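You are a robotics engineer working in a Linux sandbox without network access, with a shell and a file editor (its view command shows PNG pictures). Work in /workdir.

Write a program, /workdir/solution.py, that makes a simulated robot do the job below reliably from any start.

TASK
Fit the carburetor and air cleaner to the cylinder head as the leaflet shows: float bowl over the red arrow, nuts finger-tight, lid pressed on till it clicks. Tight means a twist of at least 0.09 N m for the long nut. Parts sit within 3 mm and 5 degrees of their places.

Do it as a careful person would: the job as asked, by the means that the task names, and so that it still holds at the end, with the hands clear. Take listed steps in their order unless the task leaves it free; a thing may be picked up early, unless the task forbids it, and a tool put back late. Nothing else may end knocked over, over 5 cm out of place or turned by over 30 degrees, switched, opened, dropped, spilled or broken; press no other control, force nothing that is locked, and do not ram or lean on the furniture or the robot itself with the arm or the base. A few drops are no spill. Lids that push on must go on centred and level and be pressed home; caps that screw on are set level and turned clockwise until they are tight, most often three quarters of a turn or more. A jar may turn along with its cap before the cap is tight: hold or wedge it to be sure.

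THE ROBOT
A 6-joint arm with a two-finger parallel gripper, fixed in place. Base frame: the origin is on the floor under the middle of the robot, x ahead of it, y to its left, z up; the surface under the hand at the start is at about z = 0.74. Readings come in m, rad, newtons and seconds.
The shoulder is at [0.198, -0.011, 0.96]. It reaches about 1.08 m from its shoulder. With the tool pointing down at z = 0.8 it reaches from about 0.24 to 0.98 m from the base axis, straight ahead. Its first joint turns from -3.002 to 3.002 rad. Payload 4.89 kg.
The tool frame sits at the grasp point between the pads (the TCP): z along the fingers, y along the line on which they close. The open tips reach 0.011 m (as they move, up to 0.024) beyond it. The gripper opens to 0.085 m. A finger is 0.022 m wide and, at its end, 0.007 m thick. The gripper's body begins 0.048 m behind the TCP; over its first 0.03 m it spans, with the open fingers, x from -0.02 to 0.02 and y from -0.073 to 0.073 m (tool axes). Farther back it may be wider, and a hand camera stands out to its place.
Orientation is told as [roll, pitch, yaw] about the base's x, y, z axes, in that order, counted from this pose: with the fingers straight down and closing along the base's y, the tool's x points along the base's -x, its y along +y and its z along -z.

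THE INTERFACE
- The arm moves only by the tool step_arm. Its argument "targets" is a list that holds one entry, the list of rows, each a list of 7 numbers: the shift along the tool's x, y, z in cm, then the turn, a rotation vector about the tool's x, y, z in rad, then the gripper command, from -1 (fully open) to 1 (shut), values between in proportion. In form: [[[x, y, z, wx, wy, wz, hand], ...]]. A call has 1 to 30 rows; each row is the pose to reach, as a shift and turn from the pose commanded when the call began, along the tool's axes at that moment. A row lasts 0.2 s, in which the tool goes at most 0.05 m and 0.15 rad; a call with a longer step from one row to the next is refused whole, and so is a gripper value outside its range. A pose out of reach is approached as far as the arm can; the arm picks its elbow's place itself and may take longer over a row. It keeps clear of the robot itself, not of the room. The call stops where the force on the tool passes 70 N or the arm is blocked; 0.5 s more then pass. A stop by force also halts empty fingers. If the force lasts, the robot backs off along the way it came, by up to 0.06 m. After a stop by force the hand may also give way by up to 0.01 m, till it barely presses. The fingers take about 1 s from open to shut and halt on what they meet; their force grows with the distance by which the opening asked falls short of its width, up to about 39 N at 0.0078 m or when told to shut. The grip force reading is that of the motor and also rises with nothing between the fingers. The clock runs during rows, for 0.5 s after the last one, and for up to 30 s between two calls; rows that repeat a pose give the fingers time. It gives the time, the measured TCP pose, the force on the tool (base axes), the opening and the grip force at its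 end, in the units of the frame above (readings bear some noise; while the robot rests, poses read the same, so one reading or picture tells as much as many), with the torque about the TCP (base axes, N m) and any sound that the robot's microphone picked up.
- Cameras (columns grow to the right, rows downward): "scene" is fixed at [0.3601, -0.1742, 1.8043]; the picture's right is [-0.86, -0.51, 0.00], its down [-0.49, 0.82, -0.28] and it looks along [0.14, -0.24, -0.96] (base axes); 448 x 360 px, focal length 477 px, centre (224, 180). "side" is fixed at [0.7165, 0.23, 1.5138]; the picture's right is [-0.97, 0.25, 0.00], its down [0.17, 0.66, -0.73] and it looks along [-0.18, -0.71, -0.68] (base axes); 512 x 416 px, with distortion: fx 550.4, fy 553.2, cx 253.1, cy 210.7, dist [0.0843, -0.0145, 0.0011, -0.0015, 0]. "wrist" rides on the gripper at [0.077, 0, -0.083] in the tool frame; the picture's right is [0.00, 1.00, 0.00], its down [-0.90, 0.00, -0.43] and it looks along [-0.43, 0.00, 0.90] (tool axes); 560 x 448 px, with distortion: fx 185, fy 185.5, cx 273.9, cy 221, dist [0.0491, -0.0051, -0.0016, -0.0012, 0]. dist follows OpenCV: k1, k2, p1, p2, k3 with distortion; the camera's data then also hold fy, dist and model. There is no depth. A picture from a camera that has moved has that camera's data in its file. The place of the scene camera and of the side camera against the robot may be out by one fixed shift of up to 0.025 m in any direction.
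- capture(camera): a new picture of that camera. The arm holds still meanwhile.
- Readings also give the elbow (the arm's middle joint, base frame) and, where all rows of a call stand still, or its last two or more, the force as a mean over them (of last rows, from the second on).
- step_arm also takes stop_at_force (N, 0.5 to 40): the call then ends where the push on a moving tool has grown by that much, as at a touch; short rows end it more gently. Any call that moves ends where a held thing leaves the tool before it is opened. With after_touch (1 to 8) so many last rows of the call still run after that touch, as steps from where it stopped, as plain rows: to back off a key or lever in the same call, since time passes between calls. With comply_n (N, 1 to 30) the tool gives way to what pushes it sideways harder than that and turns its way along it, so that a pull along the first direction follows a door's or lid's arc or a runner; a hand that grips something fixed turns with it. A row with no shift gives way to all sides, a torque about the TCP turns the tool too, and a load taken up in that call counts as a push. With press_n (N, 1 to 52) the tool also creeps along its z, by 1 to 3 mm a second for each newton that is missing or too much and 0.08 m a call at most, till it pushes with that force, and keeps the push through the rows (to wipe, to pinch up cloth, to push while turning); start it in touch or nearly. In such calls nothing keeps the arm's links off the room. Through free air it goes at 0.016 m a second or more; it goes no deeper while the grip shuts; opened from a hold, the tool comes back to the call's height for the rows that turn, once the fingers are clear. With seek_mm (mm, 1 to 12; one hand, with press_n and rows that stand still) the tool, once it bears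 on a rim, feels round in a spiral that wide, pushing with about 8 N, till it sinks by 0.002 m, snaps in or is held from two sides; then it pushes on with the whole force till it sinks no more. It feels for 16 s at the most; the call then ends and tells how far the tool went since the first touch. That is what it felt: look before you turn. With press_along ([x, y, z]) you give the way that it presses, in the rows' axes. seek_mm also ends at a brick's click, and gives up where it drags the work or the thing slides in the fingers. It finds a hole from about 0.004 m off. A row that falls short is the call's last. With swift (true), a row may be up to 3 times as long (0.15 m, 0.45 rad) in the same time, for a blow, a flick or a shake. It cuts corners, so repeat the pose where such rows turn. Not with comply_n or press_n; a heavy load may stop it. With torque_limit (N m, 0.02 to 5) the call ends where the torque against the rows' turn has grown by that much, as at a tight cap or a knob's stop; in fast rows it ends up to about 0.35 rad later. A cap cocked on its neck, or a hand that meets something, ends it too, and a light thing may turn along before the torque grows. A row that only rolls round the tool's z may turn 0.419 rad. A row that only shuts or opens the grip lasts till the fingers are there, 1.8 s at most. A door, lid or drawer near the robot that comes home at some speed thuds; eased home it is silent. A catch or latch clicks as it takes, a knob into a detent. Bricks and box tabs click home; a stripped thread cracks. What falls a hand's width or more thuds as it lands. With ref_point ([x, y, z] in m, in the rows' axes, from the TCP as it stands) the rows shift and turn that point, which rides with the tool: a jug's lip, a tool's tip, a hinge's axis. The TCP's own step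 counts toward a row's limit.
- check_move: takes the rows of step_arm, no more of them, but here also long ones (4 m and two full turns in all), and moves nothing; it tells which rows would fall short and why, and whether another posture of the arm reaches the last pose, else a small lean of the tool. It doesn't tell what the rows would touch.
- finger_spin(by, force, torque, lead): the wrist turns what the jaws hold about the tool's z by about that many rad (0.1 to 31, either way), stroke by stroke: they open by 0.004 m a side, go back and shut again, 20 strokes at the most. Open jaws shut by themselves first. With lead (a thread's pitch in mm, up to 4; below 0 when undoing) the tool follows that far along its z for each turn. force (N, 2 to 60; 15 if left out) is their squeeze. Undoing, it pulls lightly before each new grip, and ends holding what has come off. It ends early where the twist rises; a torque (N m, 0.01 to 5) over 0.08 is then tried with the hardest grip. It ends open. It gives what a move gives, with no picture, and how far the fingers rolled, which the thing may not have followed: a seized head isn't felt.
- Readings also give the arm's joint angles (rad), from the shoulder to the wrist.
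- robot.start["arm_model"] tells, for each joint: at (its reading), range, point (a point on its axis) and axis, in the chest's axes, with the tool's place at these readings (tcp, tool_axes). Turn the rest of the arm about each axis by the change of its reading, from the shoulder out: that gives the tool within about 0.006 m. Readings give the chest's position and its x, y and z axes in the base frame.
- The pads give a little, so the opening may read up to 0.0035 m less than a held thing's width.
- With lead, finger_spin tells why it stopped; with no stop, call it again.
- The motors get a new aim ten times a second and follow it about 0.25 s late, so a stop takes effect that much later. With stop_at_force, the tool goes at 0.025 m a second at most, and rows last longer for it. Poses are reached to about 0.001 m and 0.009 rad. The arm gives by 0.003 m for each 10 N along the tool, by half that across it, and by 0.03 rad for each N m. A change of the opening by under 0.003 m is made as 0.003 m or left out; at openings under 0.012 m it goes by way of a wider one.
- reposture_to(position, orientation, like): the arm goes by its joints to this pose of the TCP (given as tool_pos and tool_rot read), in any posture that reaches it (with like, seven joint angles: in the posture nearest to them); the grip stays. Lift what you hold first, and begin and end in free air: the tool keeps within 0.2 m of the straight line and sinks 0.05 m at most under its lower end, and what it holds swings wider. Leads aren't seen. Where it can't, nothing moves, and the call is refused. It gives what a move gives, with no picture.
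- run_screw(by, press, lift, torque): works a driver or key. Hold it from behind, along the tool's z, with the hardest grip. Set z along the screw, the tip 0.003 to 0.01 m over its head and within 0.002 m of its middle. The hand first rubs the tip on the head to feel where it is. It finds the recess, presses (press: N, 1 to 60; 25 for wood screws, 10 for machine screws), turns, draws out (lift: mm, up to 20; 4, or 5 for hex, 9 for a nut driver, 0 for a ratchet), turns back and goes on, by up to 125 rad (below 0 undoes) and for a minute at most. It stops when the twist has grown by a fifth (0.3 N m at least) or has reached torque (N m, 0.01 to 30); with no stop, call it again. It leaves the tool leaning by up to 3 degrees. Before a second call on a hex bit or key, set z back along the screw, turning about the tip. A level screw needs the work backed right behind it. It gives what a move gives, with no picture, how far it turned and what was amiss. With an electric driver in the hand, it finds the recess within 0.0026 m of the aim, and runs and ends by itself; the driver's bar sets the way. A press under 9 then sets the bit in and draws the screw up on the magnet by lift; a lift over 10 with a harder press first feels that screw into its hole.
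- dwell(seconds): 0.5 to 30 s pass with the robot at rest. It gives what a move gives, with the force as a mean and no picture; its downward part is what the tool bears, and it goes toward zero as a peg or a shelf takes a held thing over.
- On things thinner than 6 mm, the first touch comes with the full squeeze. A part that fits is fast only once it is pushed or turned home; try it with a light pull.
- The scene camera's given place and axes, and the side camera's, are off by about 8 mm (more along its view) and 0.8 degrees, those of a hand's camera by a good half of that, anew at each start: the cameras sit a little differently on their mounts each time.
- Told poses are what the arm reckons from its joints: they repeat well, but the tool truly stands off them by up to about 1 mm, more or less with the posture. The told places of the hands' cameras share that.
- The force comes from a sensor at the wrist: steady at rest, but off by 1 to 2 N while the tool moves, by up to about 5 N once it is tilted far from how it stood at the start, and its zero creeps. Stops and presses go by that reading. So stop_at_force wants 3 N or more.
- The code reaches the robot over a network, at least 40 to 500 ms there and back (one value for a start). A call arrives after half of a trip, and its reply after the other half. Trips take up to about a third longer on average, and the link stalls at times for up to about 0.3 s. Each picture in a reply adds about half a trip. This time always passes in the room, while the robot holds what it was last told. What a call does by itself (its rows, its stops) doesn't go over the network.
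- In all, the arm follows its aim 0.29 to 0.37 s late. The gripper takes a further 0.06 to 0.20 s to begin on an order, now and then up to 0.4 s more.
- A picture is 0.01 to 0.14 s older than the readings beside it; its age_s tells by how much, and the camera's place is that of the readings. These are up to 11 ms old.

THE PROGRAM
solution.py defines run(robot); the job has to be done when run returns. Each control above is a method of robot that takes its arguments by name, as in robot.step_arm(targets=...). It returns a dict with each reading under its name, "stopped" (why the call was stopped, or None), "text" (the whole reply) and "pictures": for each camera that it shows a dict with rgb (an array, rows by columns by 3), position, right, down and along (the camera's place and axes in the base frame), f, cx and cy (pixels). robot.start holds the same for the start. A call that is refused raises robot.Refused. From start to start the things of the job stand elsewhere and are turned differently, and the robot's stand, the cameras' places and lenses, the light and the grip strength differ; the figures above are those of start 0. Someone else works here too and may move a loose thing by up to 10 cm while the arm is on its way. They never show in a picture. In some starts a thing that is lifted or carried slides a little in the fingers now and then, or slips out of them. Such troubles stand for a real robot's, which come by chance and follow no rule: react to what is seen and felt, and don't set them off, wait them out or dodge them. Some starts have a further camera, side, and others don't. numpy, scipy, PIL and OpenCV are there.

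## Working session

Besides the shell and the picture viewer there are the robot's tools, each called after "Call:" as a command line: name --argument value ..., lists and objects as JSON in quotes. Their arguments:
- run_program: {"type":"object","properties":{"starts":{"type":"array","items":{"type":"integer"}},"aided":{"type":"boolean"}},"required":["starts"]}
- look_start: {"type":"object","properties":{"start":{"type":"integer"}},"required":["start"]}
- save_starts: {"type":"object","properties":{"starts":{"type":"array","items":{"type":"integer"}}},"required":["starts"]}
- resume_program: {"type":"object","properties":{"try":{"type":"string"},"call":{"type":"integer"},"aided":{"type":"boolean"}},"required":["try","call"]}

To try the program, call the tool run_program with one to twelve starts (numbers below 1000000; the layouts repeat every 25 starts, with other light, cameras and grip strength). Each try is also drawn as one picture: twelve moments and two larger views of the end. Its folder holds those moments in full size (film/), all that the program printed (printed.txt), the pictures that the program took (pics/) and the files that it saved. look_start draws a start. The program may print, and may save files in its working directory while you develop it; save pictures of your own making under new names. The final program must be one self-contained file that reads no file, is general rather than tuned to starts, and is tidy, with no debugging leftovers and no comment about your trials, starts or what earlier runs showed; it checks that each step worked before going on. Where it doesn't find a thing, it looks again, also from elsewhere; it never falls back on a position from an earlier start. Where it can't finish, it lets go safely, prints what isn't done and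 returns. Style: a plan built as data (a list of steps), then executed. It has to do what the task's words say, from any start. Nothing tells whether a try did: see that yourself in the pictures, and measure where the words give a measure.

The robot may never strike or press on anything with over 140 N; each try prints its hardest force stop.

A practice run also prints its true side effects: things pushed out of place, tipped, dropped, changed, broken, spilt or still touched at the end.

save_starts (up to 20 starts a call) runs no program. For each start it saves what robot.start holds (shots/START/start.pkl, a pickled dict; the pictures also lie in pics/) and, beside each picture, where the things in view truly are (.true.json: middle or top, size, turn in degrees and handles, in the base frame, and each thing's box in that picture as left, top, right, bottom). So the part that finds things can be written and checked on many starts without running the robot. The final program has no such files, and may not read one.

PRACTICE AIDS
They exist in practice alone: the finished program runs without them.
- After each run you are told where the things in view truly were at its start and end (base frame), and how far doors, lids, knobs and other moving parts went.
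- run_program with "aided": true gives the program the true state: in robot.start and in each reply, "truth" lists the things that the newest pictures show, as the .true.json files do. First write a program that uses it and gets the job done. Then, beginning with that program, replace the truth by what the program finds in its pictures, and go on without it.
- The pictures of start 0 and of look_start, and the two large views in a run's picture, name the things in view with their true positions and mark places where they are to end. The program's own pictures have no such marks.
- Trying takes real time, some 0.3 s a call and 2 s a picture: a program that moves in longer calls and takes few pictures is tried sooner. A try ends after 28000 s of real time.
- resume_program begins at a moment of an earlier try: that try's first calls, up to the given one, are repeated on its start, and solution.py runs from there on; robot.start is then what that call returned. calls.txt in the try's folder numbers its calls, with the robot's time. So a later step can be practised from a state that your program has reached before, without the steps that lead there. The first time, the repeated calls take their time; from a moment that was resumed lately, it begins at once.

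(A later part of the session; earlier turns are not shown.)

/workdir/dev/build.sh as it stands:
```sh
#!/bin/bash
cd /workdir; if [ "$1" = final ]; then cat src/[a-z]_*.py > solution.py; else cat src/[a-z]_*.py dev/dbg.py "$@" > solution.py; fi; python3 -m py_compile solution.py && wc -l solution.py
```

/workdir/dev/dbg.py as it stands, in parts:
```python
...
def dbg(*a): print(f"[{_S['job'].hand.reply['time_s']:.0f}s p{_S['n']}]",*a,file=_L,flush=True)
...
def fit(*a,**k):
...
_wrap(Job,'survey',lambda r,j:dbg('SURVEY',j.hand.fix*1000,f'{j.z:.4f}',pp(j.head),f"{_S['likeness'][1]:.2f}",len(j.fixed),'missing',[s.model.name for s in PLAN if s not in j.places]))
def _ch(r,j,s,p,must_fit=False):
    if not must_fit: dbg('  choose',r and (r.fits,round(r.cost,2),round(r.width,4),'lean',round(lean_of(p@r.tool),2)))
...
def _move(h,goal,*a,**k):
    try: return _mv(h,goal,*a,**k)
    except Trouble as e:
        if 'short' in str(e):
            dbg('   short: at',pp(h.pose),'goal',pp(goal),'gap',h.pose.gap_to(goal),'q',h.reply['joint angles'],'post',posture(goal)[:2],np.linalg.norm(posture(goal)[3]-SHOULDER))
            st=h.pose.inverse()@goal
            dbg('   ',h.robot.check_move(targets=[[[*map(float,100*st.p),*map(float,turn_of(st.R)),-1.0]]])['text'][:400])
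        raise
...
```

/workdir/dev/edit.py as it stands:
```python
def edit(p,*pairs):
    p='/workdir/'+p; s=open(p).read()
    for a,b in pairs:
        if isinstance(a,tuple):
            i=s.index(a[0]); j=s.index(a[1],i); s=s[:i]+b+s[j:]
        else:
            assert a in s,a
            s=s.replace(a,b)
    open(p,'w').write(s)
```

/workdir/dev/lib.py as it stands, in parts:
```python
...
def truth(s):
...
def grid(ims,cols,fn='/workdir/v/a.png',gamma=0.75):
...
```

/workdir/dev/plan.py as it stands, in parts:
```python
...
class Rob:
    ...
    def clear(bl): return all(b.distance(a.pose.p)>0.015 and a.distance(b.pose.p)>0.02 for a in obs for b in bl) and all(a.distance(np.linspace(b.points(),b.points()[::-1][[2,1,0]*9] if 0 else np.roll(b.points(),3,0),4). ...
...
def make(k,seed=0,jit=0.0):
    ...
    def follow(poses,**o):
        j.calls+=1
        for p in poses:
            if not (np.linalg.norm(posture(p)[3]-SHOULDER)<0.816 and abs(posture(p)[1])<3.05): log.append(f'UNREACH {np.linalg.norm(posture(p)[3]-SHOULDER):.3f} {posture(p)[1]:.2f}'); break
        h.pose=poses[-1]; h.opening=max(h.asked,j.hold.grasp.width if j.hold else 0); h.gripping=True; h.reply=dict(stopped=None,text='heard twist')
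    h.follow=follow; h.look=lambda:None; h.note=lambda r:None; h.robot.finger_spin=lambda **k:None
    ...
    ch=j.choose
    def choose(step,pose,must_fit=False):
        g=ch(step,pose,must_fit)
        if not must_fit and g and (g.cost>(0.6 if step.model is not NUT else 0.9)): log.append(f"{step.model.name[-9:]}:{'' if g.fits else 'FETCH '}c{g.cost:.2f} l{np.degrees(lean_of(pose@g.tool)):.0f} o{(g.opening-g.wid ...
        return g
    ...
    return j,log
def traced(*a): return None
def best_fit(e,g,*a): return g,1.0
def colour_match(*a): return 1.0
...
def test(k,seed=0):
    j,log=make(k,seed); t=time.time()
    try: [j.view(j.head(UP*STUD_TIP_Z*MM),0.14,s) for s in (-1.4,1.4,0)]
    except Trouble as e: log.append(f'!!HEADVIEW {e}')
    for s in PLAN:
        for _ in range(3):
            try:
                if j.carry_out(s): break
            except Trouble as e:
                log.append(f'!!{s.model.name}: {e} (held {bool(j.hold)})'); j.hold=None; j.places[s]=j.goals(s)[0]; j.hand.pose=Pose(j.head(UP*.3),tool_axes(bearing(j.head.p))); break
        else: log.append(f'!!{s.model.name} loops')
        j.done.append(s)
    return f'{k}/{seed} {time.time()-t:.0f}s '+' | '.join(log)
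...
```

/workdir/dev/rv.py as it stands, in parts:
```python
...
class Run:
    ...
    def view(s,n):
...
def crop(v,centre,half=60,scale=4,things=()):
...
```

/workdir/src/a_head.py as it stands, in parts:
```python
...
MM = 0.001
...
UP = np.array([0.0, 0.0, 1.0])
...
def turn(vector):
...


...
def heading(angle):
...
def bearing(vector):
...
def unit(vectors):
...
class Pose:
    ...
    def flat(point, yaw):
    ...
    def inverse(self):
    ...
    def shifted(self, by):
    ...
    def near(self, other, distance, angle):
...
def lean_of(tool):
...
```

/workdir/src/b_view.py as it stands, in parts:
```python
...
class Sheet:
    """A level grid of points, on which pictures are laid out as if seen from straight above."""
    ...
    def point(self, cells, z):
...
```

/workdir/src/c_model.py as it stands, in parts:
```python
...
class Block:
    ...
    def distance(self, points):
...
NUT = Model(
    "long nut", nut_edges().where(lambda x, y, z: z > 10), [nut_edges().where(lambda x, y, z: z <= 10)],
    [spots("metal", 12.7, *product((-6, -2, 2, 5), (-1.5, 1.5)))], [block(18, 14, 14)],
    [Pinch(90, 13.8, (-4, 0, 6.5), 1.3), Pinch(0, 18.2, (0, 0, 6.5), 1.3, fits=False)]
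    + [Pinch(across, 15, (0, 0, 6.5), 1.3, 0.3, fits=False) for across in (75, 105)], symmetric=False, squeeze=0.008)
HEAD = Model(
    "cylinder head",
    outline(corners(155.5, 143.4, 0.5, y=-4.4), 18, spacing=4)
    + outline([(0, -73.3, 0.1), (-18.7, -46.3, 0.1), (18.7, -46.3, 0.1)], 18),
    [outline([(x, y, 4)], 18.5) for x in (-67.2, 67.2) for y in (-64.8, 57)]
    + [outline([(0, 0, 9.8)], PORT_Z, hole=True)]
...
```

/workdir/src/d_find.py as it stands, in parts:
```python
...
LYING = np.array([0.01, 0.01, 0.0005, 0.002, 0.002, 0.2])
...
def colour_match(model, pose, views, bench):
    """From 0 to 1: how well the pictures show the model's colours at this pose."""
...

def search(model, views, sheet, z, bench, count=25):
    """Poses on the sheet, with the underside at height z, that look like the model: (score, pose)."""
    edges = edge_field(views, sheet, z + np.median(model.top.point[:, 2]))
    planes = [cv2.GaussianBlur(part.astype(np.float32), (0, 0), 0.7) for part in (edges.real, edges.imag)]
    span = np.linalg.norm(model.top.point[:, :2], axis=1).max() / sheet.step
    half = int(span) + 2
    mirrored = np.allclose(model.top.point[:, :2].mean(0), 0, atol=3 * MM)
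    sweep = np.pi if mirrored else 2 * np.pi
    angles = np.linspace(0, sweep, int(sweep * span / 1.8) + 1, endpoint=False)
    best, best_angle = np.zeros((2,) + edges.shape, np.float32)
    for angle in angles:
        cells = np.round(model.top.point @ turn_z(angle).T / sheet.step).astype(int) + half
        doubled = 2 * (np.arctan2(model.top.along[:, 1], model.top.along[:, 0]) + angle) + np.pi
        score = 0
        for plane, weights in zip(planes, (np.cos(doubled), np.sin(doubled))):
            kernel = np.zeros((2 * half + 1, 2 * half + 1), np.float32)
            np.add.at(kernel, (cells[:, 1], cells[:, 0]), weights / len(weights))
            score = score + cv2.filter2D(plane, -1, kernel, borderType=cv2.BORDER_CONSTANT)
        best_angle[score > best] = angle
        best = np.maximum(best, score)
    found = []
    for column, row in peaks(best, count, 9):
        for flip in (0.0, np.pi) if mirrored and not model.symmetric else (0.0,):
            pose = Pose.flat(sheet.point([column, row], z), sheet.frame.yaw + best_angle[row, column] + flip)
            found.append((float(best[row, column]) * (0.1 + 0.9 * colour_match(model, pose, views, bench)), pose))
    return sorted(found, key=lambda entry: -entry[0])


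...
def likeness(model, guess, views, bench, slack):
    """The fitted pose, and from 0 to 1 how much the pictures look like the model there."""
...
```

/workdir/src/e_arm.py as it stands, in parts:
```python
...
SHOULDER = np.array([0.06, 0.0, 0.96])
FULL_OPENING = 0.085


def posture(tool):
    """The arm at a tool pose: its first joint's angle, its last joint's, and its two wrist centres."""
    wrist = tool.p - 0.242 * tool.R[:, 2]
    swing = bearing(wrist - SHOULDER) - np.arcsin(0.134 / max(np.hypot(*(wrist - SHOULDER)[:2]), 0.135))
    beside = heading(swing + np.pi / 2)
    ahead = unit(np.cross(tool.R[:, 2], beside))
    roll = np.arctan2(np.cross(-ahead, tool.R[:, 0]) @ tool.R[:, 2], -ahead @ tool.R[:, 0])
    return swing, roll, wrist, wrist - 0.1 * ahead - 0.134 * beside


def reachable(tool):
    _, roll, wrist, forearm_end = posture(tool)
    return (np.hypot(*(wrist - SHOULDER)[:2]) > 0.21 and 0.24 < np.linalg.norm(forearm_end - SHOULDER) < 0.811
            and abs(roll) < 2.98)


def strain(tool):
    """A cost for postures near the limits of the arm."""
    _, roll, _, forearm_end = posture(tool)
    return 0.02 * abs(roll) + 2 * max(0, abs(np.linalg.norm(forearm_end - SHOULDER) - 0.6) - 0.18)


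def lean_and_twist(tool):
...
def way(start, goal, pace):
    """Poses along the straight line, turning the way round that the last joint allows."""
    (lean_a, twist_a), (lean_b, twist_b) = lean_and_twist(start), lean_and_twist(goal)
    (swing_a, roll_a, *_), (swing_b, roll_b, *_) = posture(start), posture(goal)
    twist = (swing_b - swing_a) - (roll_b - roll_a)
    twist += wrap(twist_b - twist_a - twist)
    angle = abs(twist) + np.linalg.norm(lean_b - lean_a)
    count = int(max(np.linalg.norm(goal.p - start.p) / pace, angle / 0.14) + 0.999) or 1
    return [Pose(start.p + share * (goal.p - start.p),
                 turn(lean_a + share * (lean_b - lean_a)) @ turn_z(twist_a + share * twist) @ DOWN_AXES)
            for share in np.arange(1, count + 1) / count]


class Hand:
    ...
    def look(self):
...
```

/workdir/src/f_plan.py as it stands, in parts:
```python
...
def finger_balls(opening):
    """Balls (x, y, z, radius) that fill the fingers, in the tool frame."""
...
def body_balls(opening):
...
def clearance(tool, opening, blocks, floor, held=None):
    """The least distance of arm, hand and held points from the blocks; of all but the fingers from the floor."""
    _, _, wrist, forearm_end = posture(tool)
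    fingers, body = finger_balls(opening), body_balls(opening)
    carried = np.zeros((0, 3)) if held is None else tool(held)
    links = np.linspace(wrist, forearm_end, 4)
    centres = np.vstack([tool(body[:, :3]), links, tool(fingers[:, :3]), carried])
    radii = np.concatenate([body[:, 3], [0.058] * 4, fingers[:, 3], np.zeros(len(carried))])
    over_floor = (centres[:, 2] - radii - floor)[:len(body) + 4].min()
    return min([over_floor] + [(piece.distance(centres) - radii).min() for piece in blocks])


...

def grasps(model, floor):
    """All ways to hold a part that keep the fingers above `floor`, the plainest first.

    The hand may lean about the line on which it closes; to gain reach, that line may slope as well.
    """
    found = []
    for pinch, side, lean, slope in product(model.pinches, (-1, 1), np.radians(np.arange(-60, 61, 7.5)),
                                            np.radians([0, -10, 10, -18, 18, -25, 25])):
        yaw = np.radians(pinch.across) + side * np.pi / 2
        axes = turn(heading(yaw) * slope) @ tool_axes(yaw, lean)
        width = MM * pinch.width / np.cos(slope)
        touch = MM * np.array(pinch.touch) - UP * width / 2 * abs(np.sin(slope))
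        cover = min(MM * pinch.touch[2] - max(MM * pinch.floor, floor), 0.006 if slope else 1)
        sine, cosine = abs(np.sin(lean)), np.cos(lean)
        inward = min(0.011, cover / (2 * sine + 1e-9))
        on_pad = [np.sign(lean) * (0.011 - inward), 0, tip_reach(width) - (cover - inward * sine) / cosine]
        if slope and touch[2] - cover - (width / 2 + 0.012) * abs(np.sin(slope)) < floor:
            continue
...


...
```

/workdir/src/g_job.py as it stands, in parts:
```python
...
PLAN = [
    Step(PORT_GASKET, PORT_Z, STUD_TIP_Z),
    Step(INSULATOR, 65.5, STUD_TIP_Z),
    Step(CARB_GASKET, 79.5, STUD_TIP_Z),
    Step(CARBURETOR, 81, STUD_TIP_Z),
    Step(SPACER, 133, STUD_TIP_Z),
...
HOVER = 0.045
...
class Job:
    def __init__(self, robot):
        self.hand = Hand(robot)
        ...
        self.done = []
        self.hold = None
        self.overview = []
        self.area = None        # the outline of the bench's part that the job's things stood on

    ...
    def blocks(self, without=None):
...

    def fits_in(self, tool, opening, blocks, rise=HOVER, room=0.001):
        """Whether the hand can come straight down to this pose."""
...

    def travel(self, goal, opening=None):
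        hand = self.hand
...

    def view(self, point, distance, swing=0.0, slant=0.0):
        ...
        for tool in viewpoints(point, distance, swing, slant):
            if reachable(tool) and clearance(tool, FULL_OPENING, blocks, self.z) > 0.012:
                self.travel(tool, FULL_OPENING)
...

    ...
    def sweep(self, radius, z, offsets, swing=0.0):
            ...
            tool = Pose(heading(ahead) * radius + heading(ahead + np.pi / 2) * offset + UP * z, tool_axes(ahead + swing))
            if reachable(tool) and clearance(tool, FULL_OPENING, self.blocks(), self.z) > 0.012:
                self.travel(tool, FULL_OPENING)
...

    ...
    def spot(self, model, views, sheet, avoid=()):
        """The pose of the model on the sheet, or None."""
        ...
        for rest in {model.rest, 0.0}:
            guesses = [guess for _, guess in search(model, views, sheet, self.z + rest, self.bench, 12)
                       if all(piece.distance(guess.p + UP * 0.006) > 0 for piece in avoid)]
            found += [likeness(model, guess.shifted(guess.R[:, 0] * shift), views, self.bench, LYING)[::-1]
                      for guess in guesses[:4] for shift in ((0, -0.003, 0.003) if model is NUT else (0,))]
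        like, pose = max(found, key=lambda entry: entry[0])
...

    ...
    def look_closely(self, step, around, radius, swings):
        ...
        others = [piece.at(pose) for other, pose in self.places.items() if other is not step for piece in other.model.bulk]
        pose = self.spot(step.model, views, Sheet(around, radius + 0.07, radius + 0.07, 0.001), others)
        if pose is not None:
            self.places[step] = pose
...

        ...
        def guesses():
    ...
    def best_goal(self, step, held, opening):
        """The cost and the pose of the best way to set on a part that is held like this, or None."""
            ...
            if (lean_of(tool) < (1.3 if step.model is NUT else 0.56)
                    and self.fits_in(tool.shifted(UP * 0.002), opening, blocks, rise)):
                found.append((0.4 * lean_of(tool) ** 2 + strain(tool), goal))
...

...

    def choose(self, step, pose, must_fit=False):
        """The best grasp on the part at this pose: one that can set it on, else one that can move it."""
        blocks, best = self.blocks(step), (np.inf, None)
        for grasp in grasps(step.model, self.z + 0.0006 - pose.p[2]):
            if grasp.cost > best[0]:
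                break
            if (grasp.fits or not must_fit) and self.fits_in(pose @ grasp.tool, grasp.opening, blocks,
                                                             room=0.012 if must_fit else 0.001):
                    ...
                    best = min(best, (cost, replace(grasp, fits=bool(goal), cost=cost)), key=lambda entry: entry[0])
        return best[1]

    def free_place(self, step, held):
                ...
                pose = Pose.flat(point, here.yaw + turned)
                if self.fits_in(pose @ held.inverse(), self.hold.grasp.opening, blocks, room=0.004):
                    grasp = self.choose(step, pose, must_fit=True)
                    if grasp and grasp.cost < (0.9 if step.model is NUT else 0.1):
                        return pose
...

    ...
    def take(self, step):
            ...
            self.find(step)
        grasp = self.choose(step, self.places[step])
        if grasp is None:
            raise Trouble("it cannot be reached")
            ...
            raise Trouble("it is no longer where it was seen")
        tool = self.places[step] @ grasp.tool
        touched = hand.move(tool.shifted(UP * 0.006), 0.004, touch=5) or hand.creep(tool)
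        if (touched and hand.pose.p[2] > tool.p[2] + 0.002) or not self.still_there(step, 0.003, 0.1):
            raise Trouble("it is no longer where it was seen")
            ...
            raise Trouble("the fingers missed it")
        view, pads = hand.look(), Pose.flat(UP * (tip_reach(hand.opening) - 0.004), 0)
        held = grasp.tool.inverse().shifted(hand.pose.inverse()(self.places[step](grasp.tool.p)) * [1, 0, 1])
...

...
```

View /workdir/runs/028_start5/film.png

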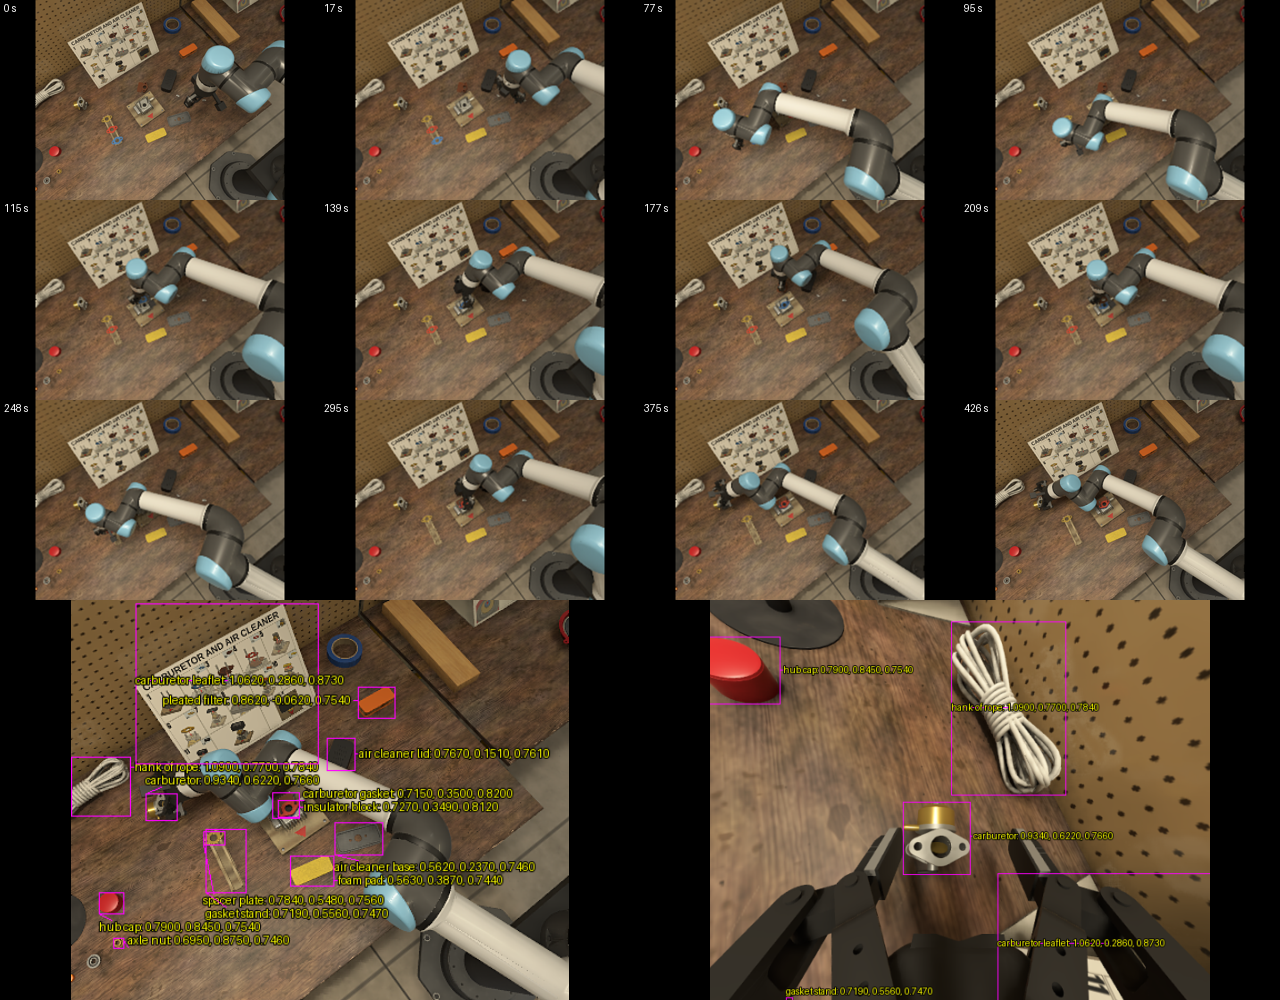

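```bash
cd /workdir && grep -n "blocked" -r runs/028_start5/calls.txt | cut -c1-400; sed -n 1,5p runs/028_start5/calls.txt | cut -c1-400; python3 - <<'E'
exec(open('/workdir/dev/lib.py').read())
for s in range(25):
    T=truth(s)
    out=[]
    for t in T:
        if 'leaflet' in t['name']: continue
        c=np.array(t['centre']); r=np.hypot(c[0]-.06,c[1])
        if r>0.9: out.append(f"{t['name'][-10:]}:{r:.3f}")
    h=[t for t in T if 'head' in t['name']][0]['centre']
    print(s,'head r %.2f'%np.hypot(h[0]-.06,h[1]),out)
E
```

```text
1 3.4 s step_arm
2 3.5 s capture
3 5.9 s step_arm
4 6.0 s capture
5 8.4 s step_armTraceback (most recent call last):
  File "<stdin>", line 9, in <module>
IndexError: list index out of range
```

```bash
cd /workdir && cat runs/028_start5/printed.txt | head -20; python3 - <<'E'
exec(open('/workdir/dev/plan.py').read().split("if __name__")[0])
j,log=make(5)
m=j.hand.robot.start['arm_model']
def fk(q):
    T=Pose(np.zeros(3),np.eye(3)); pts=[]
    for a,p,at,qq in zip(m['axis'],m['point'],m['at'],q):
        pts.append(T(np.array(p))+[0,0,.96])
        R=turn(np.array(a)*(qq-at)); p=np.array(p); T=T@Pose(p-R@p,R)
    pts.append(T(np.array(m['tcp']))+[0,0,.96]); return np.array(pts)
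P=fk([0.393, 1.513, 0.0, 0.291, 2.567, 1.182, 2.327]); print(P)
print('head',j.head.p,j.head.yaw)
for x in (-21.5,21.5):
    tip=j.head(MM*np.array([x,0,152]))
    for a,b,n in ((3,4,'forearm'),(4,5,'w1'),(5,6,'w2')):
        L=np.linspace(P[a],P[b],200); S=np.linspace(tip,tip-UP*.08,40)
        print(tip,n,np.linalg.norm(L[:,None]-S,axis=2).min())
for s in range(25):
    j,_=make(s)
    print(s,'head %.2f'%np.hypot(*(j.head.p-SHOULDER)[:2]),[f"{st.model.name[-10:]}:{np.hypot(*(p.p-SHOULDER)[:2]):.3f}" for st,p in j.places.items() if np.hypot(*(p.p-SHOULDER)[:2])>.93])
E
```

```text
port gasket: fitted
insulator block: it is no longer where it was seen
insulator block: it is no longer where it was seen
insulator block: fitted
carburetor gasket: fitted
carburetor: the arm fell short of a pose
carburetor: the arm fell short of a pose
carburetor: it is no longer where it was seen
carburetor: the arm fell short of a pose
Stopped: the carburetor could not be fitted.  Not done: carburetor, spacer plate, air cleaner base, long nut, long nut, pleated filter, foam pad, air cleaner lid.
[[0.06   0.     0.96  ]
 [0.0072 0.1275 0.96  ]
 [0.0072 0.1275 0.96  ]
 [0.4493 0.1689 0.9846]
 [0.8017 0.315  0.8941]
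 [0.753  0.4323 0.8941]
 [0.8644 0.5194 0.8963]
 [0.9277 0.604  0.8012]]
head [0.7151 0.3503 0.74  ] -1.5707963267948963
[0.7151 0.3718 0.892 ] forearm 0.08699703218291367
[0.7151 0.3718 0.892 ] w1 0.058222267033186045
[0.7151 0.3718 0.892 ] w2 0.07142702658184609
[0.7151 0.3288 0.892 ] forearm 0.04977545060064309
[0.7151 0.3288 0.892 ] w1 0.07468515877247647
[0.7151 0.3288 0.892 ] w2 0.11024760950978564
0 head 0.63 []
1 head 0.73 ['ator block:0.996']
2 head 0.58 []
3 head 0.74 ['leaner lid:0.986']
4 head 0.62 []
5 head 0.74 ['carburetor:1.065']
6 head 0.74 ['carburetor:1.018']
7 head 0.74 ['ator block:1.026', 'carburetor:0.980', 'long nut:0.993']
8 head 0.66 []
9 head 0.66 []
10 head 0.72 []
11 head 0.63 []
12 head 0.66 []
13 head 0.66 []
14 head 0.72 ['acer plate:0.932']
15 head 0.67 ['foam pad:0.991']
16 head 0.64 []
17 head 0.78 ['long nut:0.981', 'leaner lid:1.030']
18 head 0.67 []
19 head 0.72 ['acer plate:0.946']
20 head 0.73 ['ator block:0.931', 'carburetor:1.003']
21 head 0.54 []
22 head 0.64 []
23 head 0.69 ['ator block:0.970']
24 head 0.51 []
```

```bash
cd /workdir && python3 - <<'E'
exec(open('dev/edit.py').read())
edit('src/e_arm.py',
(('def posture(tool):','def reachable'),'''def posture(tool):
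    """The arm at a tool pose: its first joint's angle, its last joint's, and the corners of its wrist from the hand up."""
    wrist = tool.p - 0.242 * tool.R[:, 2]
    swing = bearing(wrist - SHOULDER) - np.arcsin(0.134 / max(np.hypot(*(wrist - SHOULDER)[:2]), 0.135))
    beside = heading(swing + np.pi / 2)
    ahead = unit(np.cross(tool.R[:, 2], beside))
    roll = np.arctan2(np.cross(-ahead, tool.R[:, 0]) @ tool.R[:, 2], -ahead @ tool.R[:, 0])
    return swing, roll, (wrist, wrist - 0.1 * ahead, wrist - 0.1 * ahead - 0.127 * beside)


def arm_balls(tool):
    """Balls (x, y, z, radius) that fill the wrist and the forearm."""
    swing, _, (wrist, corner, forearm_end) = posture(tool)
    span = np.linalg.norm(forearm_end - SHOULDER)
    bend = np.arccos(np.clip((FOREARM ** 2 + span ** 2 - UPPER_ARM ** 2) / (2 * FOREARM * span), -1, 1))
    elbow = forearm_end + turn(heading(swing + np.pi / 2) * bend) @ unit(SHOULDER - forearm_end) * FOREARM
    joints = np.column_stack([[wrist, (wrist + corner) / 2, corner, (corner + forearm_end) / 2, forearm_end],
                              [0.058, 0.048, 0.058, 0.048, 0.058]])
    return np.vstack([joints, np.linspace([*forearm_end, 0.043], [*elbow, 0.072], 17)])


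'''),
("""    _, roll, wrist, forearm_end = posture(tool)
    return (np""","""    _, roll, (wrist, _, forearm_end) = posture(tool)
    return (np"""),
("_, roll, _, forearm_end = posture(tool)","_, roll, (_, _, forearm_end) = posture(tool)"),
("FULL_OPENING = 0.085\n","UPPER_ARM, FOREARM = 0.425, 0.392\nFULL_OPENING = 0.085\n"),
("(swing_a, roll_a, *_), (swing_b, roll_b, *_)","(swing_a, roll_a, _), (swing_b, roll_b, _)"))
edit('src/f_plan.py',
(('    _, _, wrist, forearm_end = posture(tool)\n    fingers','    return min([over_floor]'),'''    arm, body, fingers = arm_balls(tool), body_balls(opening), finger_balls(opening)
    carried = np.zeros((0, 3)) if held is None else tool(held)
    centres = np.vstack([arm[:, :3], tool(body[:, :3]), tool(fingers[:, :3]), carried])
    radii = np.concatenate([arm[:, 3], body[:, 3], fingers[:, 3], np.zeros(len(carried))])
    over_floor = (centres[:, 2] - radii - floor)[:len(arm) + len(body)].min()
'''))
edit('dev/plan.py',("posture(p)[3]","posture(p)[2][2]"),("h.pose=poses[-1];","h.pose=h.aim=poses[-1];"),("j.hand.pose=Pose(j.head","j.hand.pose=j.hand.aim=Pose(j.head"),
("def traced(*a): return None","def traced(*a): return None\ndef fit(e,g,*a): return g,1.0"))
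edit('dev/dbg.py',("posture(goal)[3]","posture(goal)[2][2]"))
E
python3 - <<'E'
exec(open('/workdir/dev/plan.py').read().split("if __name__")[0])
j,log=make(5)
t=Pose(MM*np.array([927.1,604.3,800.1]),turn([-2.096,-1.705,-1.166]))
print(arm_balls(t)[[0,2,4,-1]], clearance(t,.076,j.fixed,.74))
s=PLAN[3]; p=j.places[s]; print(p.p,p.yaw)
p=j.places[s]=Pose.flat((.9316,.6095,.74),2.806)
bl=j.blocks(s)
out=[]
for g in grasps(s.model,.0006):
    tool=p@g.tool; d=np.linalg.norm(posture(tool)[2][2]-SHOULDER)
    if d<0.816: out.append((clearance(tool,g.opening,bl,.746),d,g.cost,lean_of(tool),posture(tool)[0],g.opening))
for o in sorted(out,reverse=True)[:20]: print(np.array(o))
E
```

```text
[[0.8195 0.4602 0.9621 0.058 ]
 [0.7527 0.4325 0.8931 0.058 ]
 [0.8014 0.3152 0.8931 0.058 ]
 [0.4505 0.1659 0.984  0.072 ]] -0.0023651758400361836
[0.9327 0.6106 0.74  ] 2.8099800957108707
[0.0048 0.8139 2.2632 0.9279 0.354  0.0647]
[0.0048 0.8139 2.0132 0.9279 0.354  0.0677]
[0.0048 0.8139 1.9632 0.9279 0.354  0.0737]
[0.0048 0.8139 2.1632 0.9279 0.354  0.0647]
[0.0048 0.8139 1.9132 0.9279 0.354  0.0677]
[0.0048 0.8139 1.8632 0.9279 0.354  0.0737]
[-0.0019  0.807   2.6821  0.9533  0.3704  0.0668]
[-0.0019  0.807   2.4321  0.9533  0.3704  0.0698]
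[-0.0019  0.807   2.3821  0.9533  0.3704  0.0758]
[-0.0019  0.807   2.5821  0.9533  0.3704  0.0668]
[-0.0019  0.807   2.3321  0.9533  0.3704  0.0698]
[-0.0019  0.807   2.2821  0.9533  0.3704  0.0758]
[-0.0057  0.8091  2.4593  0.8332  0.3951  0.0668]
[-0.0057  0.8091  2.2093  0.8332  0.3951  0.0698]
[-0.0057  0.8091  2.1593  0.8332  0.3951  0.0758]
[-0.0057  0.8091  2.3593  0.8332  0.3951  0.0668]
[-0.0057  0.8091  2.1093  0.8332  0.3951  0.0698]
[-0.0057  0.8091  2.0593  0.8332  0.3951  0.0758]
[-0.0123  0.803   3.0486  0.9864  0.3847  0.0699]
[-0.0123  0.803   2.9486  0.9864  0.3847  0.0699]
```

```bash
cd /workdir && grep -n "nut" runs/028_start4/dbg.txt | cut -c1-200 | head -40; grep -n flipped runs/028_start4/dbg.txt
```

```text
63:[475s p63] spot long nut 3 (734.5 -48.9 740.3) rv(0.000 -0.000 -2.044) 0.72 TRUE (735.0 -50.0 747.0) yaw 58 tilt 93
72:[530s p70]   SEATED long nut (-21.7 0.6 146.7) rv(0.020 0.007 -0.506) 0.78 TRUE (665.0 171.0 896.0) yaw 151 tilt 0
77:[714s p72]   SEATED long nut (-21.3 0.1 140.4) rv(0.004 -0.028 -0.160) 0.78 TRUE (665.0 171.0 890.0) yaw 110 tilt 0
78:[741s p75] spot long nut 3 None None TRUE (791.0 100.0 747.0) yaw 102 tilt 93
80:[753s p78] spot long nut 3 (790.6 100.8 740.3) rv(-0.000 -0.000 -1.370) 0.65 TRUE (791.0 100.0 747.0) yaw 102 tilt 93
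81:[778s p81] spot long nut 3 None None TRUE (791.0 100.0 747.0) yaw 102 tilt 93
82:[824s p91] spot long nut 3 None None TRUE (791.0 100.0 747.0) yaw 102 tilt 93
83:[832s p94] spot long nut 3 None None TRUE (665.0 171.0 890.0) yaw 110 tilt 0
84:[864s p97] spot long nut 3 None None TRUE (791.0 100.0 747.0) yaw 102 tilt 93
85:[889s p100] spot long nut 3 None None TRUE (791.0 100.0 747.0) yaw 102 tilt 93
87:[933s p110] spot long nut 3 (790.2 101.4 740.1) rv(0.000 -0.000 -1.351) 0.66 TRUE (791.0 100.0 747.0) yaw 102 tilt 93
97:[989s p117]   SEATED long nut (21.6 0.5 146.8) rv(0.015 -0.026 1.314) 0.73 TRUE (665.0 128.0 896.0) yaw -105 tilt 0
102:[1171s p119]   SEATED long nut (21.7 0.4 140.5) rv(0.001 -0.015 1.302) 0.65 TRUE (665.0 128.0 890.0) yaw -114 tilt 0
62:[475s p63]    flipped 0.54 flange to -117
79:[753s p78]    flipped 0.57 flange to -78
86:[933s p110]    flipped 0.49 flange to -77
```

```bash
cd /workdir && python3 - <<'E'
exec(open('/workdir/dev/rv.py').read())
r=Run('/workdir/runs/028_start4')
T=P((790.4,101,740.3),(0,0,-1.36))
ims=[]
for n in (73,74,75,76,77,78):
    v=r.view(n); ims.append(crop(v,T.p,40,4,[(NUT,T,(255,0,0))] if 0 else []))
    print(n,v.camera.p,np.linalg.norm(v.camera.p-T.p),likeness(NUT,T,[v],r.bench,LYING)[1],colour_match(NUT,T,[v],r.bench))
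vs=[r.view(n) for n in (73,74,75)]
print(likeness(NUT,T,vs,r.bench,LYING)[1])
for sc,p in search(NUT,vs,Sheet(T.p,.09,.09,.001),r.z,r.bench,12)[:8]: print(sc,p.p,p.yaw)
grid(ims,3)
E
```

```text
73 [0.7826 0.1339 0.8749] 0.13883405222927603 0.7538680713203952 0.9566582122779785
74 [0.791  0.0689 0.8745] 0.13803749038205435 0.7749342026201155 0.9792650493656828
75 [0.7571 0.0972 0.875 ] 0.138839728976639 0.8525680517383409 0.9969238021765017
76 [0.7643 0.1477 0.9528] 0.2191684629446751 0.6652384679964721 0.9884496087154931
77 [0.7374 0.0955 0.952 ] 0.21833131358369212 0.7238018802840129 0.9893866396766569
78 [0.7768 0.0508 0.9529] 0.21891020480102988 0.601446567603953 0.9317072791361893
0.689880762937981
0.444101274478572 [0.7894 0.102  0.7404] 1.884955644607544
0.4437911556074695 [0.7894 0.102  0.7404] -1.256636921559469
0.206732132413341 [0.7214 0.151  0.7404] -0.15707952180971346
0.2034905056994278 [0.7214 0.151  0.7404] 2.9845130443573
0.1931691721653492 [0.7214 0.143  0.7404] -0.15707952180971346
0.1922197823326204 [0.7214 0.16   0.7404] -0.15707952180971346
0.19042053067598408 [0.7214 0.143  0.7404] 2.9845130443573
0.18683664210378814 [0.7214 0.135  0.7404] 2.9845130443573
```

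View /workdir/v/a.png

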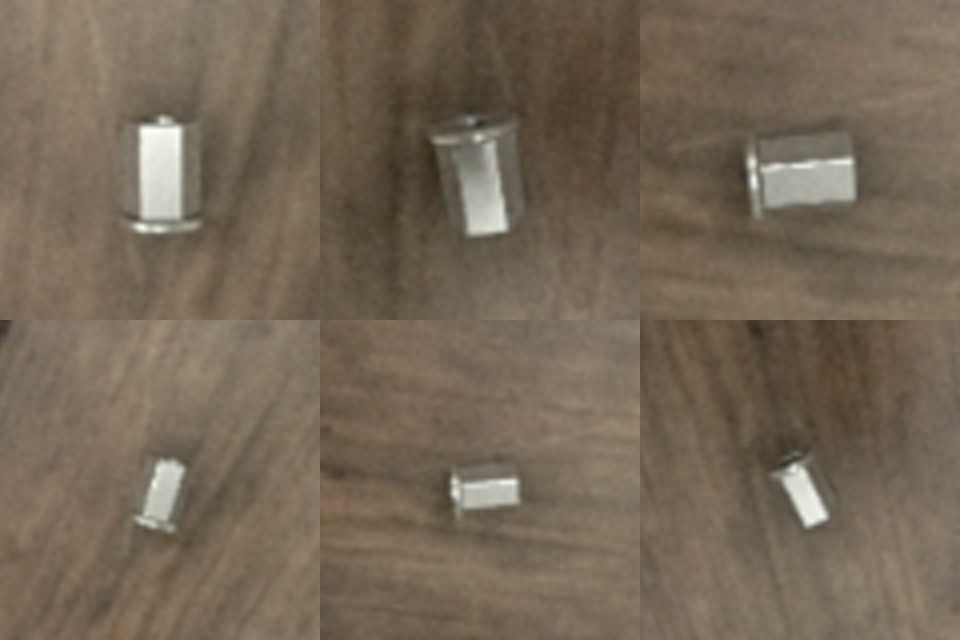

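```bash
cd /workdir && python3 - <<'E'
exec(open('/workdir/dev/rv.py').read())
r=Run('/workdir/runs/028_start4')
T=P((790.4,101,740.3),(0,0,-1.36))
for ns in ((73,74,75),(79,80,81),(108,109,110)):
  vs=[r.view(n) for n in ns]
  for d in ((0,0,0),(.0004,.0003,0),(-.0006,0.0007,0)):
    S=search(NUT,vs,Sheet(T.p+d,.09,.09,.001),r.z,r.bench,12)
    print(ns,d,[(round(sc,2),p.p[:2],round(p.yaw,2),round(likeness(NUT,p,vs,r.bench,LYING)[1],2)) for sc,p in S[:4]])
E
```

```text
(73, 74, 75) (0, 0, 0) [(0.44, array([0.7894, 0.102 ]), 1.88, np.float64(0.57)), (0.44, array([0.7894, 0.102 ]), -1.26, np.float64(0.68)), (0.21, array([0.7214, 0.151 ]), -0.16, np.float64(0.14)), (0.2, array([0.7214, 0.151 ]), 2.98, np.float64(0.12))]
(73, 74, 75) (0.0004, 0.0003, 0) [(0.45, array([0.7898, 0.1023]), -1.26, np.float64(0.67)), (0.45, array([0.7898, 0.1023]), 1.88, np.float64(0.61)), (0.21, array([0.7208, 0.1503]), 2.98, np.float64(0.16)), (0.21, array([0.7208, 0.1503]), -0.16, np.float64(0.1))]
(73, 74, 75) (-0.0006, 0.0007, 0) [(0.44, array([0.7898, 0.1017]), 1.88, np.float64(0.56)), (0.44, array([0.7898, 0.1017]), -1.26, np.float64(0.69)), (0.21, array([0.7208, 0.1507]), 2.98, np.float64(0.16)), (0.21, array([0.7208, 0.1437]), -0.16, np.float64(0.11))]
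(79, 80, 81) (0, 0, 0) [(0.27, array([0.7214, 0.085 ]), 0.0, np.float64(0.17)), (0.27, array([0.7214, 0.085 ]), -3.14, np.float64(0.17)), (0.21, array([0.7214, 0.145 ]), -0.16, np.float64(0.14)), (0.21, array([0.7214, 0.151 ]), -0.16, np.float64(0.14))]
(79, 80, 81) (0.0004, 0.0003, 0) [(0.44, array([0.7898, 0.1023]), 1.88, np.float64(0.48)), (0.43, array([0.7898, 0.1023]), -1.26, np.float64(0.47)), (0.2, array([0.7208, 0.1443]), -0.16, np.float64(0.12)), (0.2, array([0.7208, 0.1343]), -0.16, np.float64(0.1))]
(79, 80, 81) (-0.0006, 0.0007, 0) [(0.28, array([0.7218, 0.0847]), -3.14, np.float64(0.14)), (0.26, array([0.7218, 0.0847]), 0.0, np.float64(0.17)), (0.21, array([0.7208, 0.1447]), -0.16, np.float64(0.1)), (0.21, array([0.7208, 0.1507]), -0.16, np.float64(0.1))]
(108, 109, 110) (0, 0, 0) [(0.44, array([0.7894, 0.102 ]), 1.88, np.float64(0.5)), (0.44, array([0.7894, 0.102 ]), -1.26, np.float64(0.54)), (0.29, array([0.7214, 0.084 ]), -3.14, np.float64(0.17)), (0.28, array([0.7214, 0.084 ]), 0.0, np.float64(0.16))]
(108, 109, 110) (0.0004, 0.0003, 0) [(0.45, array([0.7898, 0.1023]), 1.88, np.float64(0.51)), (0.45, array([0.7898, 0.1023]), -1.26, np.float64(0.54)), (0.21, array([0.7208, 0.1443]), 2.98, np.float64(0.14)), (0.21, array([0.7208, 0.1503]), 2.98, np.float64(0.15))]
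(108, 109, 110) (-0.0006, 0.0007, 0) [(0.21, array([0.7208, 0.1447]), 2.98, np.float64(0.14)), (0.2, array([0.7208, 0.1347]), 2.98, np.float64(0.14)), (0.2, array([0.7208, 0.1447]), -0.16, np.float64(0.1)), (0.2, array([0.7208, 0.1347]), -0.16, np.float64(0.1))]
```

```bash
cd /workdir && python3 - <<'E'
exec(open('dev/edit.py').read())
edit('src/e_arm.py',
(('def reachable(tool):','def strain'),'''def reachable(tool, span=0.815):
    _, roll, (wrist, _, forearm_end) = posture(tool)
    return (np.hypot(*(wrist - SHOULDER)[:2]) > 0.21 and 0.24 < np.linalg.norm(forearm_end - SHOULDER) < span
            and abs(roll) < 2.98)


'''),
("(2 * FOREARM * span), -1, 1))","(2 * FOREARM * span), -1, 1))"))
edit('src/d_find.py',
("def search(model, views, sheet, z, bench, count=25):","def search(model, views, sheet, z, bench, count, avoid=()):"),
("""    found = []
    for column, row in peaks""","""    for piece in avoid:
        best *= piece.distance(sheet.point(sheet.cells, z + 0.006)) > 0
    found = []
    for column, row in peaks"""))
edit('src/g_job.py',
(('    def fits_in(','    def travel'),'''    def room(self, tool, opening, blocks, rise=HOVER):
        """The least clearance on the way straight down to this pose; none if it is out of reach."""
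        if not (reachable(tool) and reachable(tool.shifted(UP * rise))):
            return 0.0
        least = np.inf
        for z in (0, 0.025, 0.05, 0.075, 0.1):
            if least > 0:
                least = min(least, clearance(tool.shifted(UP * z), opening, blocks, self.z + 0.006))
        return least

'''),
("if reachable(tool) and clearance(tool, FULL_OPENING, blocks, self.z) > 0.012:","if reachable(tool, 0.805) and clearance(tool, FULL_OPENING, blocks, self.z) > 0.012:"),
("if reachable(tool) and clearance(tool, FULL_OPENING, self.blocks(), self.z) > 0.012:","if reachable(tool, 0.805) and clearance(tool, FULL_OPENING, self.blocks(), self.z) > 0.012:"),
("""            guesses = [guess for _, guess in search(model, views, sheet, self.z + rest, self.bench, 12)
                       if all(piece.distance(guess.p + UP * 0.006) > 0 for piece in avoid)]
""","""            guesses = search(model, views, sheet, self.z + rest, self.bench, 30, avoid)
"""),
("for guess in guesses[:4] for shift","for _, guess in guesses[:4] for shift"),
("""        pose = self.spot(step.model, views, Sheet(around, radius + 0.07, radius + 0.07, 0.001), others)
""","""        sheet = Sheet(around, radius + 0.07, radius + 0.07, 0.001)
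        pose = self.spot(step.model, views, sheet, others + self.fixed[:len(HEAD.bulk)])
"""),
("and self.fits_in(tool.shifted(UP * 0.002), opening, blocks, rise)):","and self.room(tool.shifted(UP * 0.002), opening, blocks, rise) > 0.001):"),
(('            if (grasp.fits or not must_fit) and self.fits_in','        return best[1]'),'''            tool = pose @ grasp.tool
            room = self.room(tool, grasp.opening, blocks) if grasp.fits or not must_fit else 0.0
            if room > (0.012 if must_fit else 0.001):
                goal = grasp.fits and self.best_goal(step, grasp.tool.inverse(), grasp.opening)
                if goal or not must_fit:
                    cost = (grasp.cost + (goal[0] if goal else 2.0) + 150 * max(0, 0.005 - room)
                            + sum(tool.near(other, 0.003, 0.05) for other in self.tried))
                    best = min(best, (cost, replace(grasp, fits=bool(goal), cost=cost)), key=lambda entry: entry[0])
'''),
("if self.fits_in(pose @ held.inverse(), self.hold.grasp.opening, blocks, room=0.004):","if self.room(pose @ held.inverse(), self.hold.grasp.opening, blocks) > 0.004:"),
("        self.hold = None\n        self.overview","        self.hold = None\n        self.tried = []         # tool poses at which the fingers did not get their part\n        self.overview"),
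("""        tool = self.places[step] @ grasp.tool
        touched""","""        tool = self.places[step] @ grasp.tool
        self.tried.append(tool)
        touched"""),
("""        view, pads = hand.look()""","""        self.tried.clear()
        view, pads = hand.look()"""))
E
time python3 dev/plan.py "range(25)" "[0]" | cut -c1-220
```

```text
0/0 5s 
1/0 7s long nut:FETCH c2.42 l8 o14
2/0 6s 
3/0 5s eaner lid:FETCH c3.44 l18 o14
4/0 6s cer plate:c1.28 l8 o14
5/0 5s !!carburetor: it cannot be reached (held False)
6/0 9s or gasket:c0.81 l8 o5 | arburetor:FETCH c2.43 l37 o14 | long nut:FETCH c2.00 l0 o14
7/0 6s tor block:c0.83 l30 o14 | long nut:FETCH c2.15 l23 o14
8/0 7s cer plate:c0.70 l15 o14 | long nut:FETCH c2.00 l0 o14
9/0 5s 
10/0 5s cer plate:c0.69 l15 o8
11/0 10s long nut:FETCH c2.00 l0 o14 | long nut:FETCH c2.00 l0 o14
12/0 5s 
13/0 5s 
14/0 6s 
15/0 7s long nut:FETCH c2.00 l0 o14
16/0 9s long nut:FETCH c2.00 l0 o14
17/0 6s long nut:FETCH c2.15 l23 o14 | eaner lid:FETCH c3.92 l35 o14
18/0 5s 
19/0 7s long nut:FETCH c2.00 l0 o14
20/0 4s 
21/0 6s 
22/0 6s 
23/0 5s tor block:c0.70 l30 o14
24/0 7s long nut:FETCH c2.00 l0 o14
real	1m18.882s
user	2m33.933s
sys	0m0.076s
```

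```bash
cd /workdir && cat > dev/x.py <<'E'
exec(open('/workdir/dev/plan.py').read().split("if __name__")[0])
j,log=make(5)
s=PLAN[3]; p=j.places[s]; bl=j.blocks(s)
import inspect
src=open('/workdir/src/f_plan.py').read().replace('np.arange(-60, 61, 7.5)','np.arange(-75, 76, 2.5)').replace('[0, -10, 10, -18, 18, -25, 25]','np.arange(-30,31,2.5)')
exec(src)
out=[]
for g in grasps(s.model,.0006):
    if g.opening-g.width<0.013: continue
    tool=p@g.tool; d=np.linalg.norm(posture(tool)[2][2]-SHOULDER)
    if d<0.816: out.append((j.room(tool,g.opening,bl),d,g.cost,lean_of(tool),np.degrees(np.arcsin(tool.R[2,1])),posture(tool)[0],g.opening))
for o in sorted(out,reverse=True)[:20]: print(np.array(o))
E
python3 dev/x.py
```

```text
[  0.0091   0.815    1.9418   0.8505 -12.5      0.3742   0.0742]
[ 0.0091  0.815   1.8418  0.8505 12.5     0.3742  0.0742]
[ 0.0062  0.8138  1.916   0.8924 12.5     0.3665  0.0742]
[  0.0062   0.8138   2.016    0.8924 -12.5      0.3665   0.0742]
[  0.0044   0.8123   2.0727   0.8598 -15.       0.3798   0.0749]
[ 0.0044  0.8123  1.9727  0.8598 15.      0.3798  0.0749]
[  0.0042   0.8114   2.1469   0.9009 -15.       0.3719   0.0749]
[ 0.0042  0.8114  2.0469  0.9009 15.      0.3719  0.0749]
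[  0.0039   0.8133   2.0941   0.9344 -12.5      0.3591   0.0742]
[ 0.0039  0.8133  1.9941  0.9344 12.5     0.3591  0.0742]
[  0.0028   0.8092   2.2778   0.9109 -17.5      0.3773   0.0757]
[ 0.0028  0.8092  2.1778  0.9109 17.5     0.3773  0.0757]
[  0.0017   0.8072   2.4087   0.9223 -20.       0.3827   0.0766]
[ 0.0017  0.8072  2.3087  0.9223 20.      0.3827  0.0766]
[  0.0017   0.8111   2.225    0.9422 -15.       0.3642   0.0749]
[ 0.0017  0.8111  2.125   0.9422 15.      0.3642  0.0749]
[  0.0004   0.8139   2.0022   0.8189 -15.       0.3879   0.0749]
[ 0.0004  0.8139  1.9022  0.8189 15.      0.3879  0.0749]
[  0.       0.8159   2.0037   0.7516 -17.5      0.4109   0.0757]
[ 0.      0.8159  1.9037  0.7516 17.5     0.4109  0.0757]
```

```bash
cd /workdir && python3 - <<'E'
exec(open('dev/edit.py').read())
edit('src/e_arm.py',
("""    return 0.02 * abs(roll) + 2 * max(0, abs(np.linalg.norm(forearm_end - SHOULDER) - 0.6) - 0.18)
""","""    span = np.linalg.norm(forearm_end - SHOULDER)
    return 0.02 * abs(roll) + float(np.interp(span, [0.24, 0.42, 0.78, 0.808, 0.815], [0.36, 0, 0, 0.06, 0.5]))
"""))
edit('src/f_plan.py',
(('def grasps(model, floor):','        yaw = np.radians(pinch.across)'),'''def grasps(model, floor, far):
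    """All ways to hold a part that keep the fingers above `floor`, the plainest first.

    The hand may lean about the line on which it closes; for a far part, that line may slope as well.
    """
    leans, slopes = (np.arange(-60, 61, 2.5), np.arange(-25, 26, 2.5)) if far else (np.arange(-60, 61, 7.5), [0])
    found = []
    for pinch, side, lean, slope in product(model.pinches, (-1, 1), np.radians(leans), np.radians(slopes)):
'''))
edit('src/g_job.py',
("def choose(self, step, pose, must_fit=False):","def choose(self, step, pose, must_fit=False, far=False):"),
("grasps(step.model, self.z + 0.0006 - pose.p[2]):","grasps(step.model, self.z + 0.0006 - pose.p[2], far):"),
("(goal[0] if goal else 2.0) + 150","(goal[0] if goal else 2.0) + strain(tool) + 150"),
("grasp = self.choose(step, self.places[step])\n","grasp = self.choose(step, self.places[step]) or self.choose(step, self.places[step], far=True)\n"),
("grasp.cost < (0.9 if step.model is NUT else 0.1)","grasp.cost < (0.95 if step.model is NUT else 0.15)"))
edit('dev/plan.py',("def choose(step,pose,must_fit=False):","def choose(step,pose,must_fit=False,far=False):"),("ch(step,pose,must_fit)","ch(step,pose,must_fit,far)"))
edit('dev/dbg.py',("def _ch(r,j,s,p,must_fit=False):","def _ch(r,j,s,p,must_fit=False,far=False):"))
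E
time python3 dev/plan.py "[1,3,4,5,6,7,15,17,20,23]" "[0,2]" | cut -c1-220; dev/build.sh
```

```text
1/0 7s tor block:c0.64 l23 o14 | long nut:FETCH c2.47 l8 o14
3/0 12s eaner lid:FETCH c3.41 l18 o14
4/0 6s cer plate:c1.32 l15 o14
5/0 8s arburetor:FETCH c4.39 l51 o14
6/0 10s or gasket:c0.83 l8 o5 | arburetor:FETCH c2.71 l45 o14 | long nut:FETCH c2.03 l0 o14
7/0 7s tor block:c0.91 l30 o14 | long nut:FETCH c2.26 l23 o14
15/0 8s long nut:FETCH c2.00 l0 o14
17/0 9s long nut:FETCH c2.24 l23 o14 | eaner lid:FETCH c4.12 l26 o14
20/0 4s long nut:c0.97 l23 o14
23/0 7s tor block:c0.78 l30 o14
1/2 8s tor block:c0.64 l23 o14 | long nut:FETCH c2.47 l8 o14
3/2 13s long nut:FETCH c2.05 l0 o14 | eaner lid:FETCH c3.41 l18 o14
4/2 8s cer plate:c1.32 l15 o14 | long nut:FETCH c2.02 l8 o14
5/2 7s arburetor:FETCH c4.39 l51 o14 | long nut:c1.52 l23 o5
6/2 7s or gasket:c0.83 l8 o5 | arburetor:FETCH c2.71 l45 o14
7/2 5s tor block:c0.91 l30 o14 | long nut:c1.21 l53 o14
15/2 7s !!long nut: there is no clear way for the arm (held False)
17/2 11s long nut:FETCH c2.28 l23 o14 | long nut:FETCH c2.07 l8 o14 | eaner lid:FETCH c4.12 l26 o14
20/2 5s 
23/2 7s tor block:c0.78 l30 o14 | long nut:c0.90 l23 o14
1503 solution.py
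real	1m21.280s
user	2m36.638s
sys	0m0.088s
```

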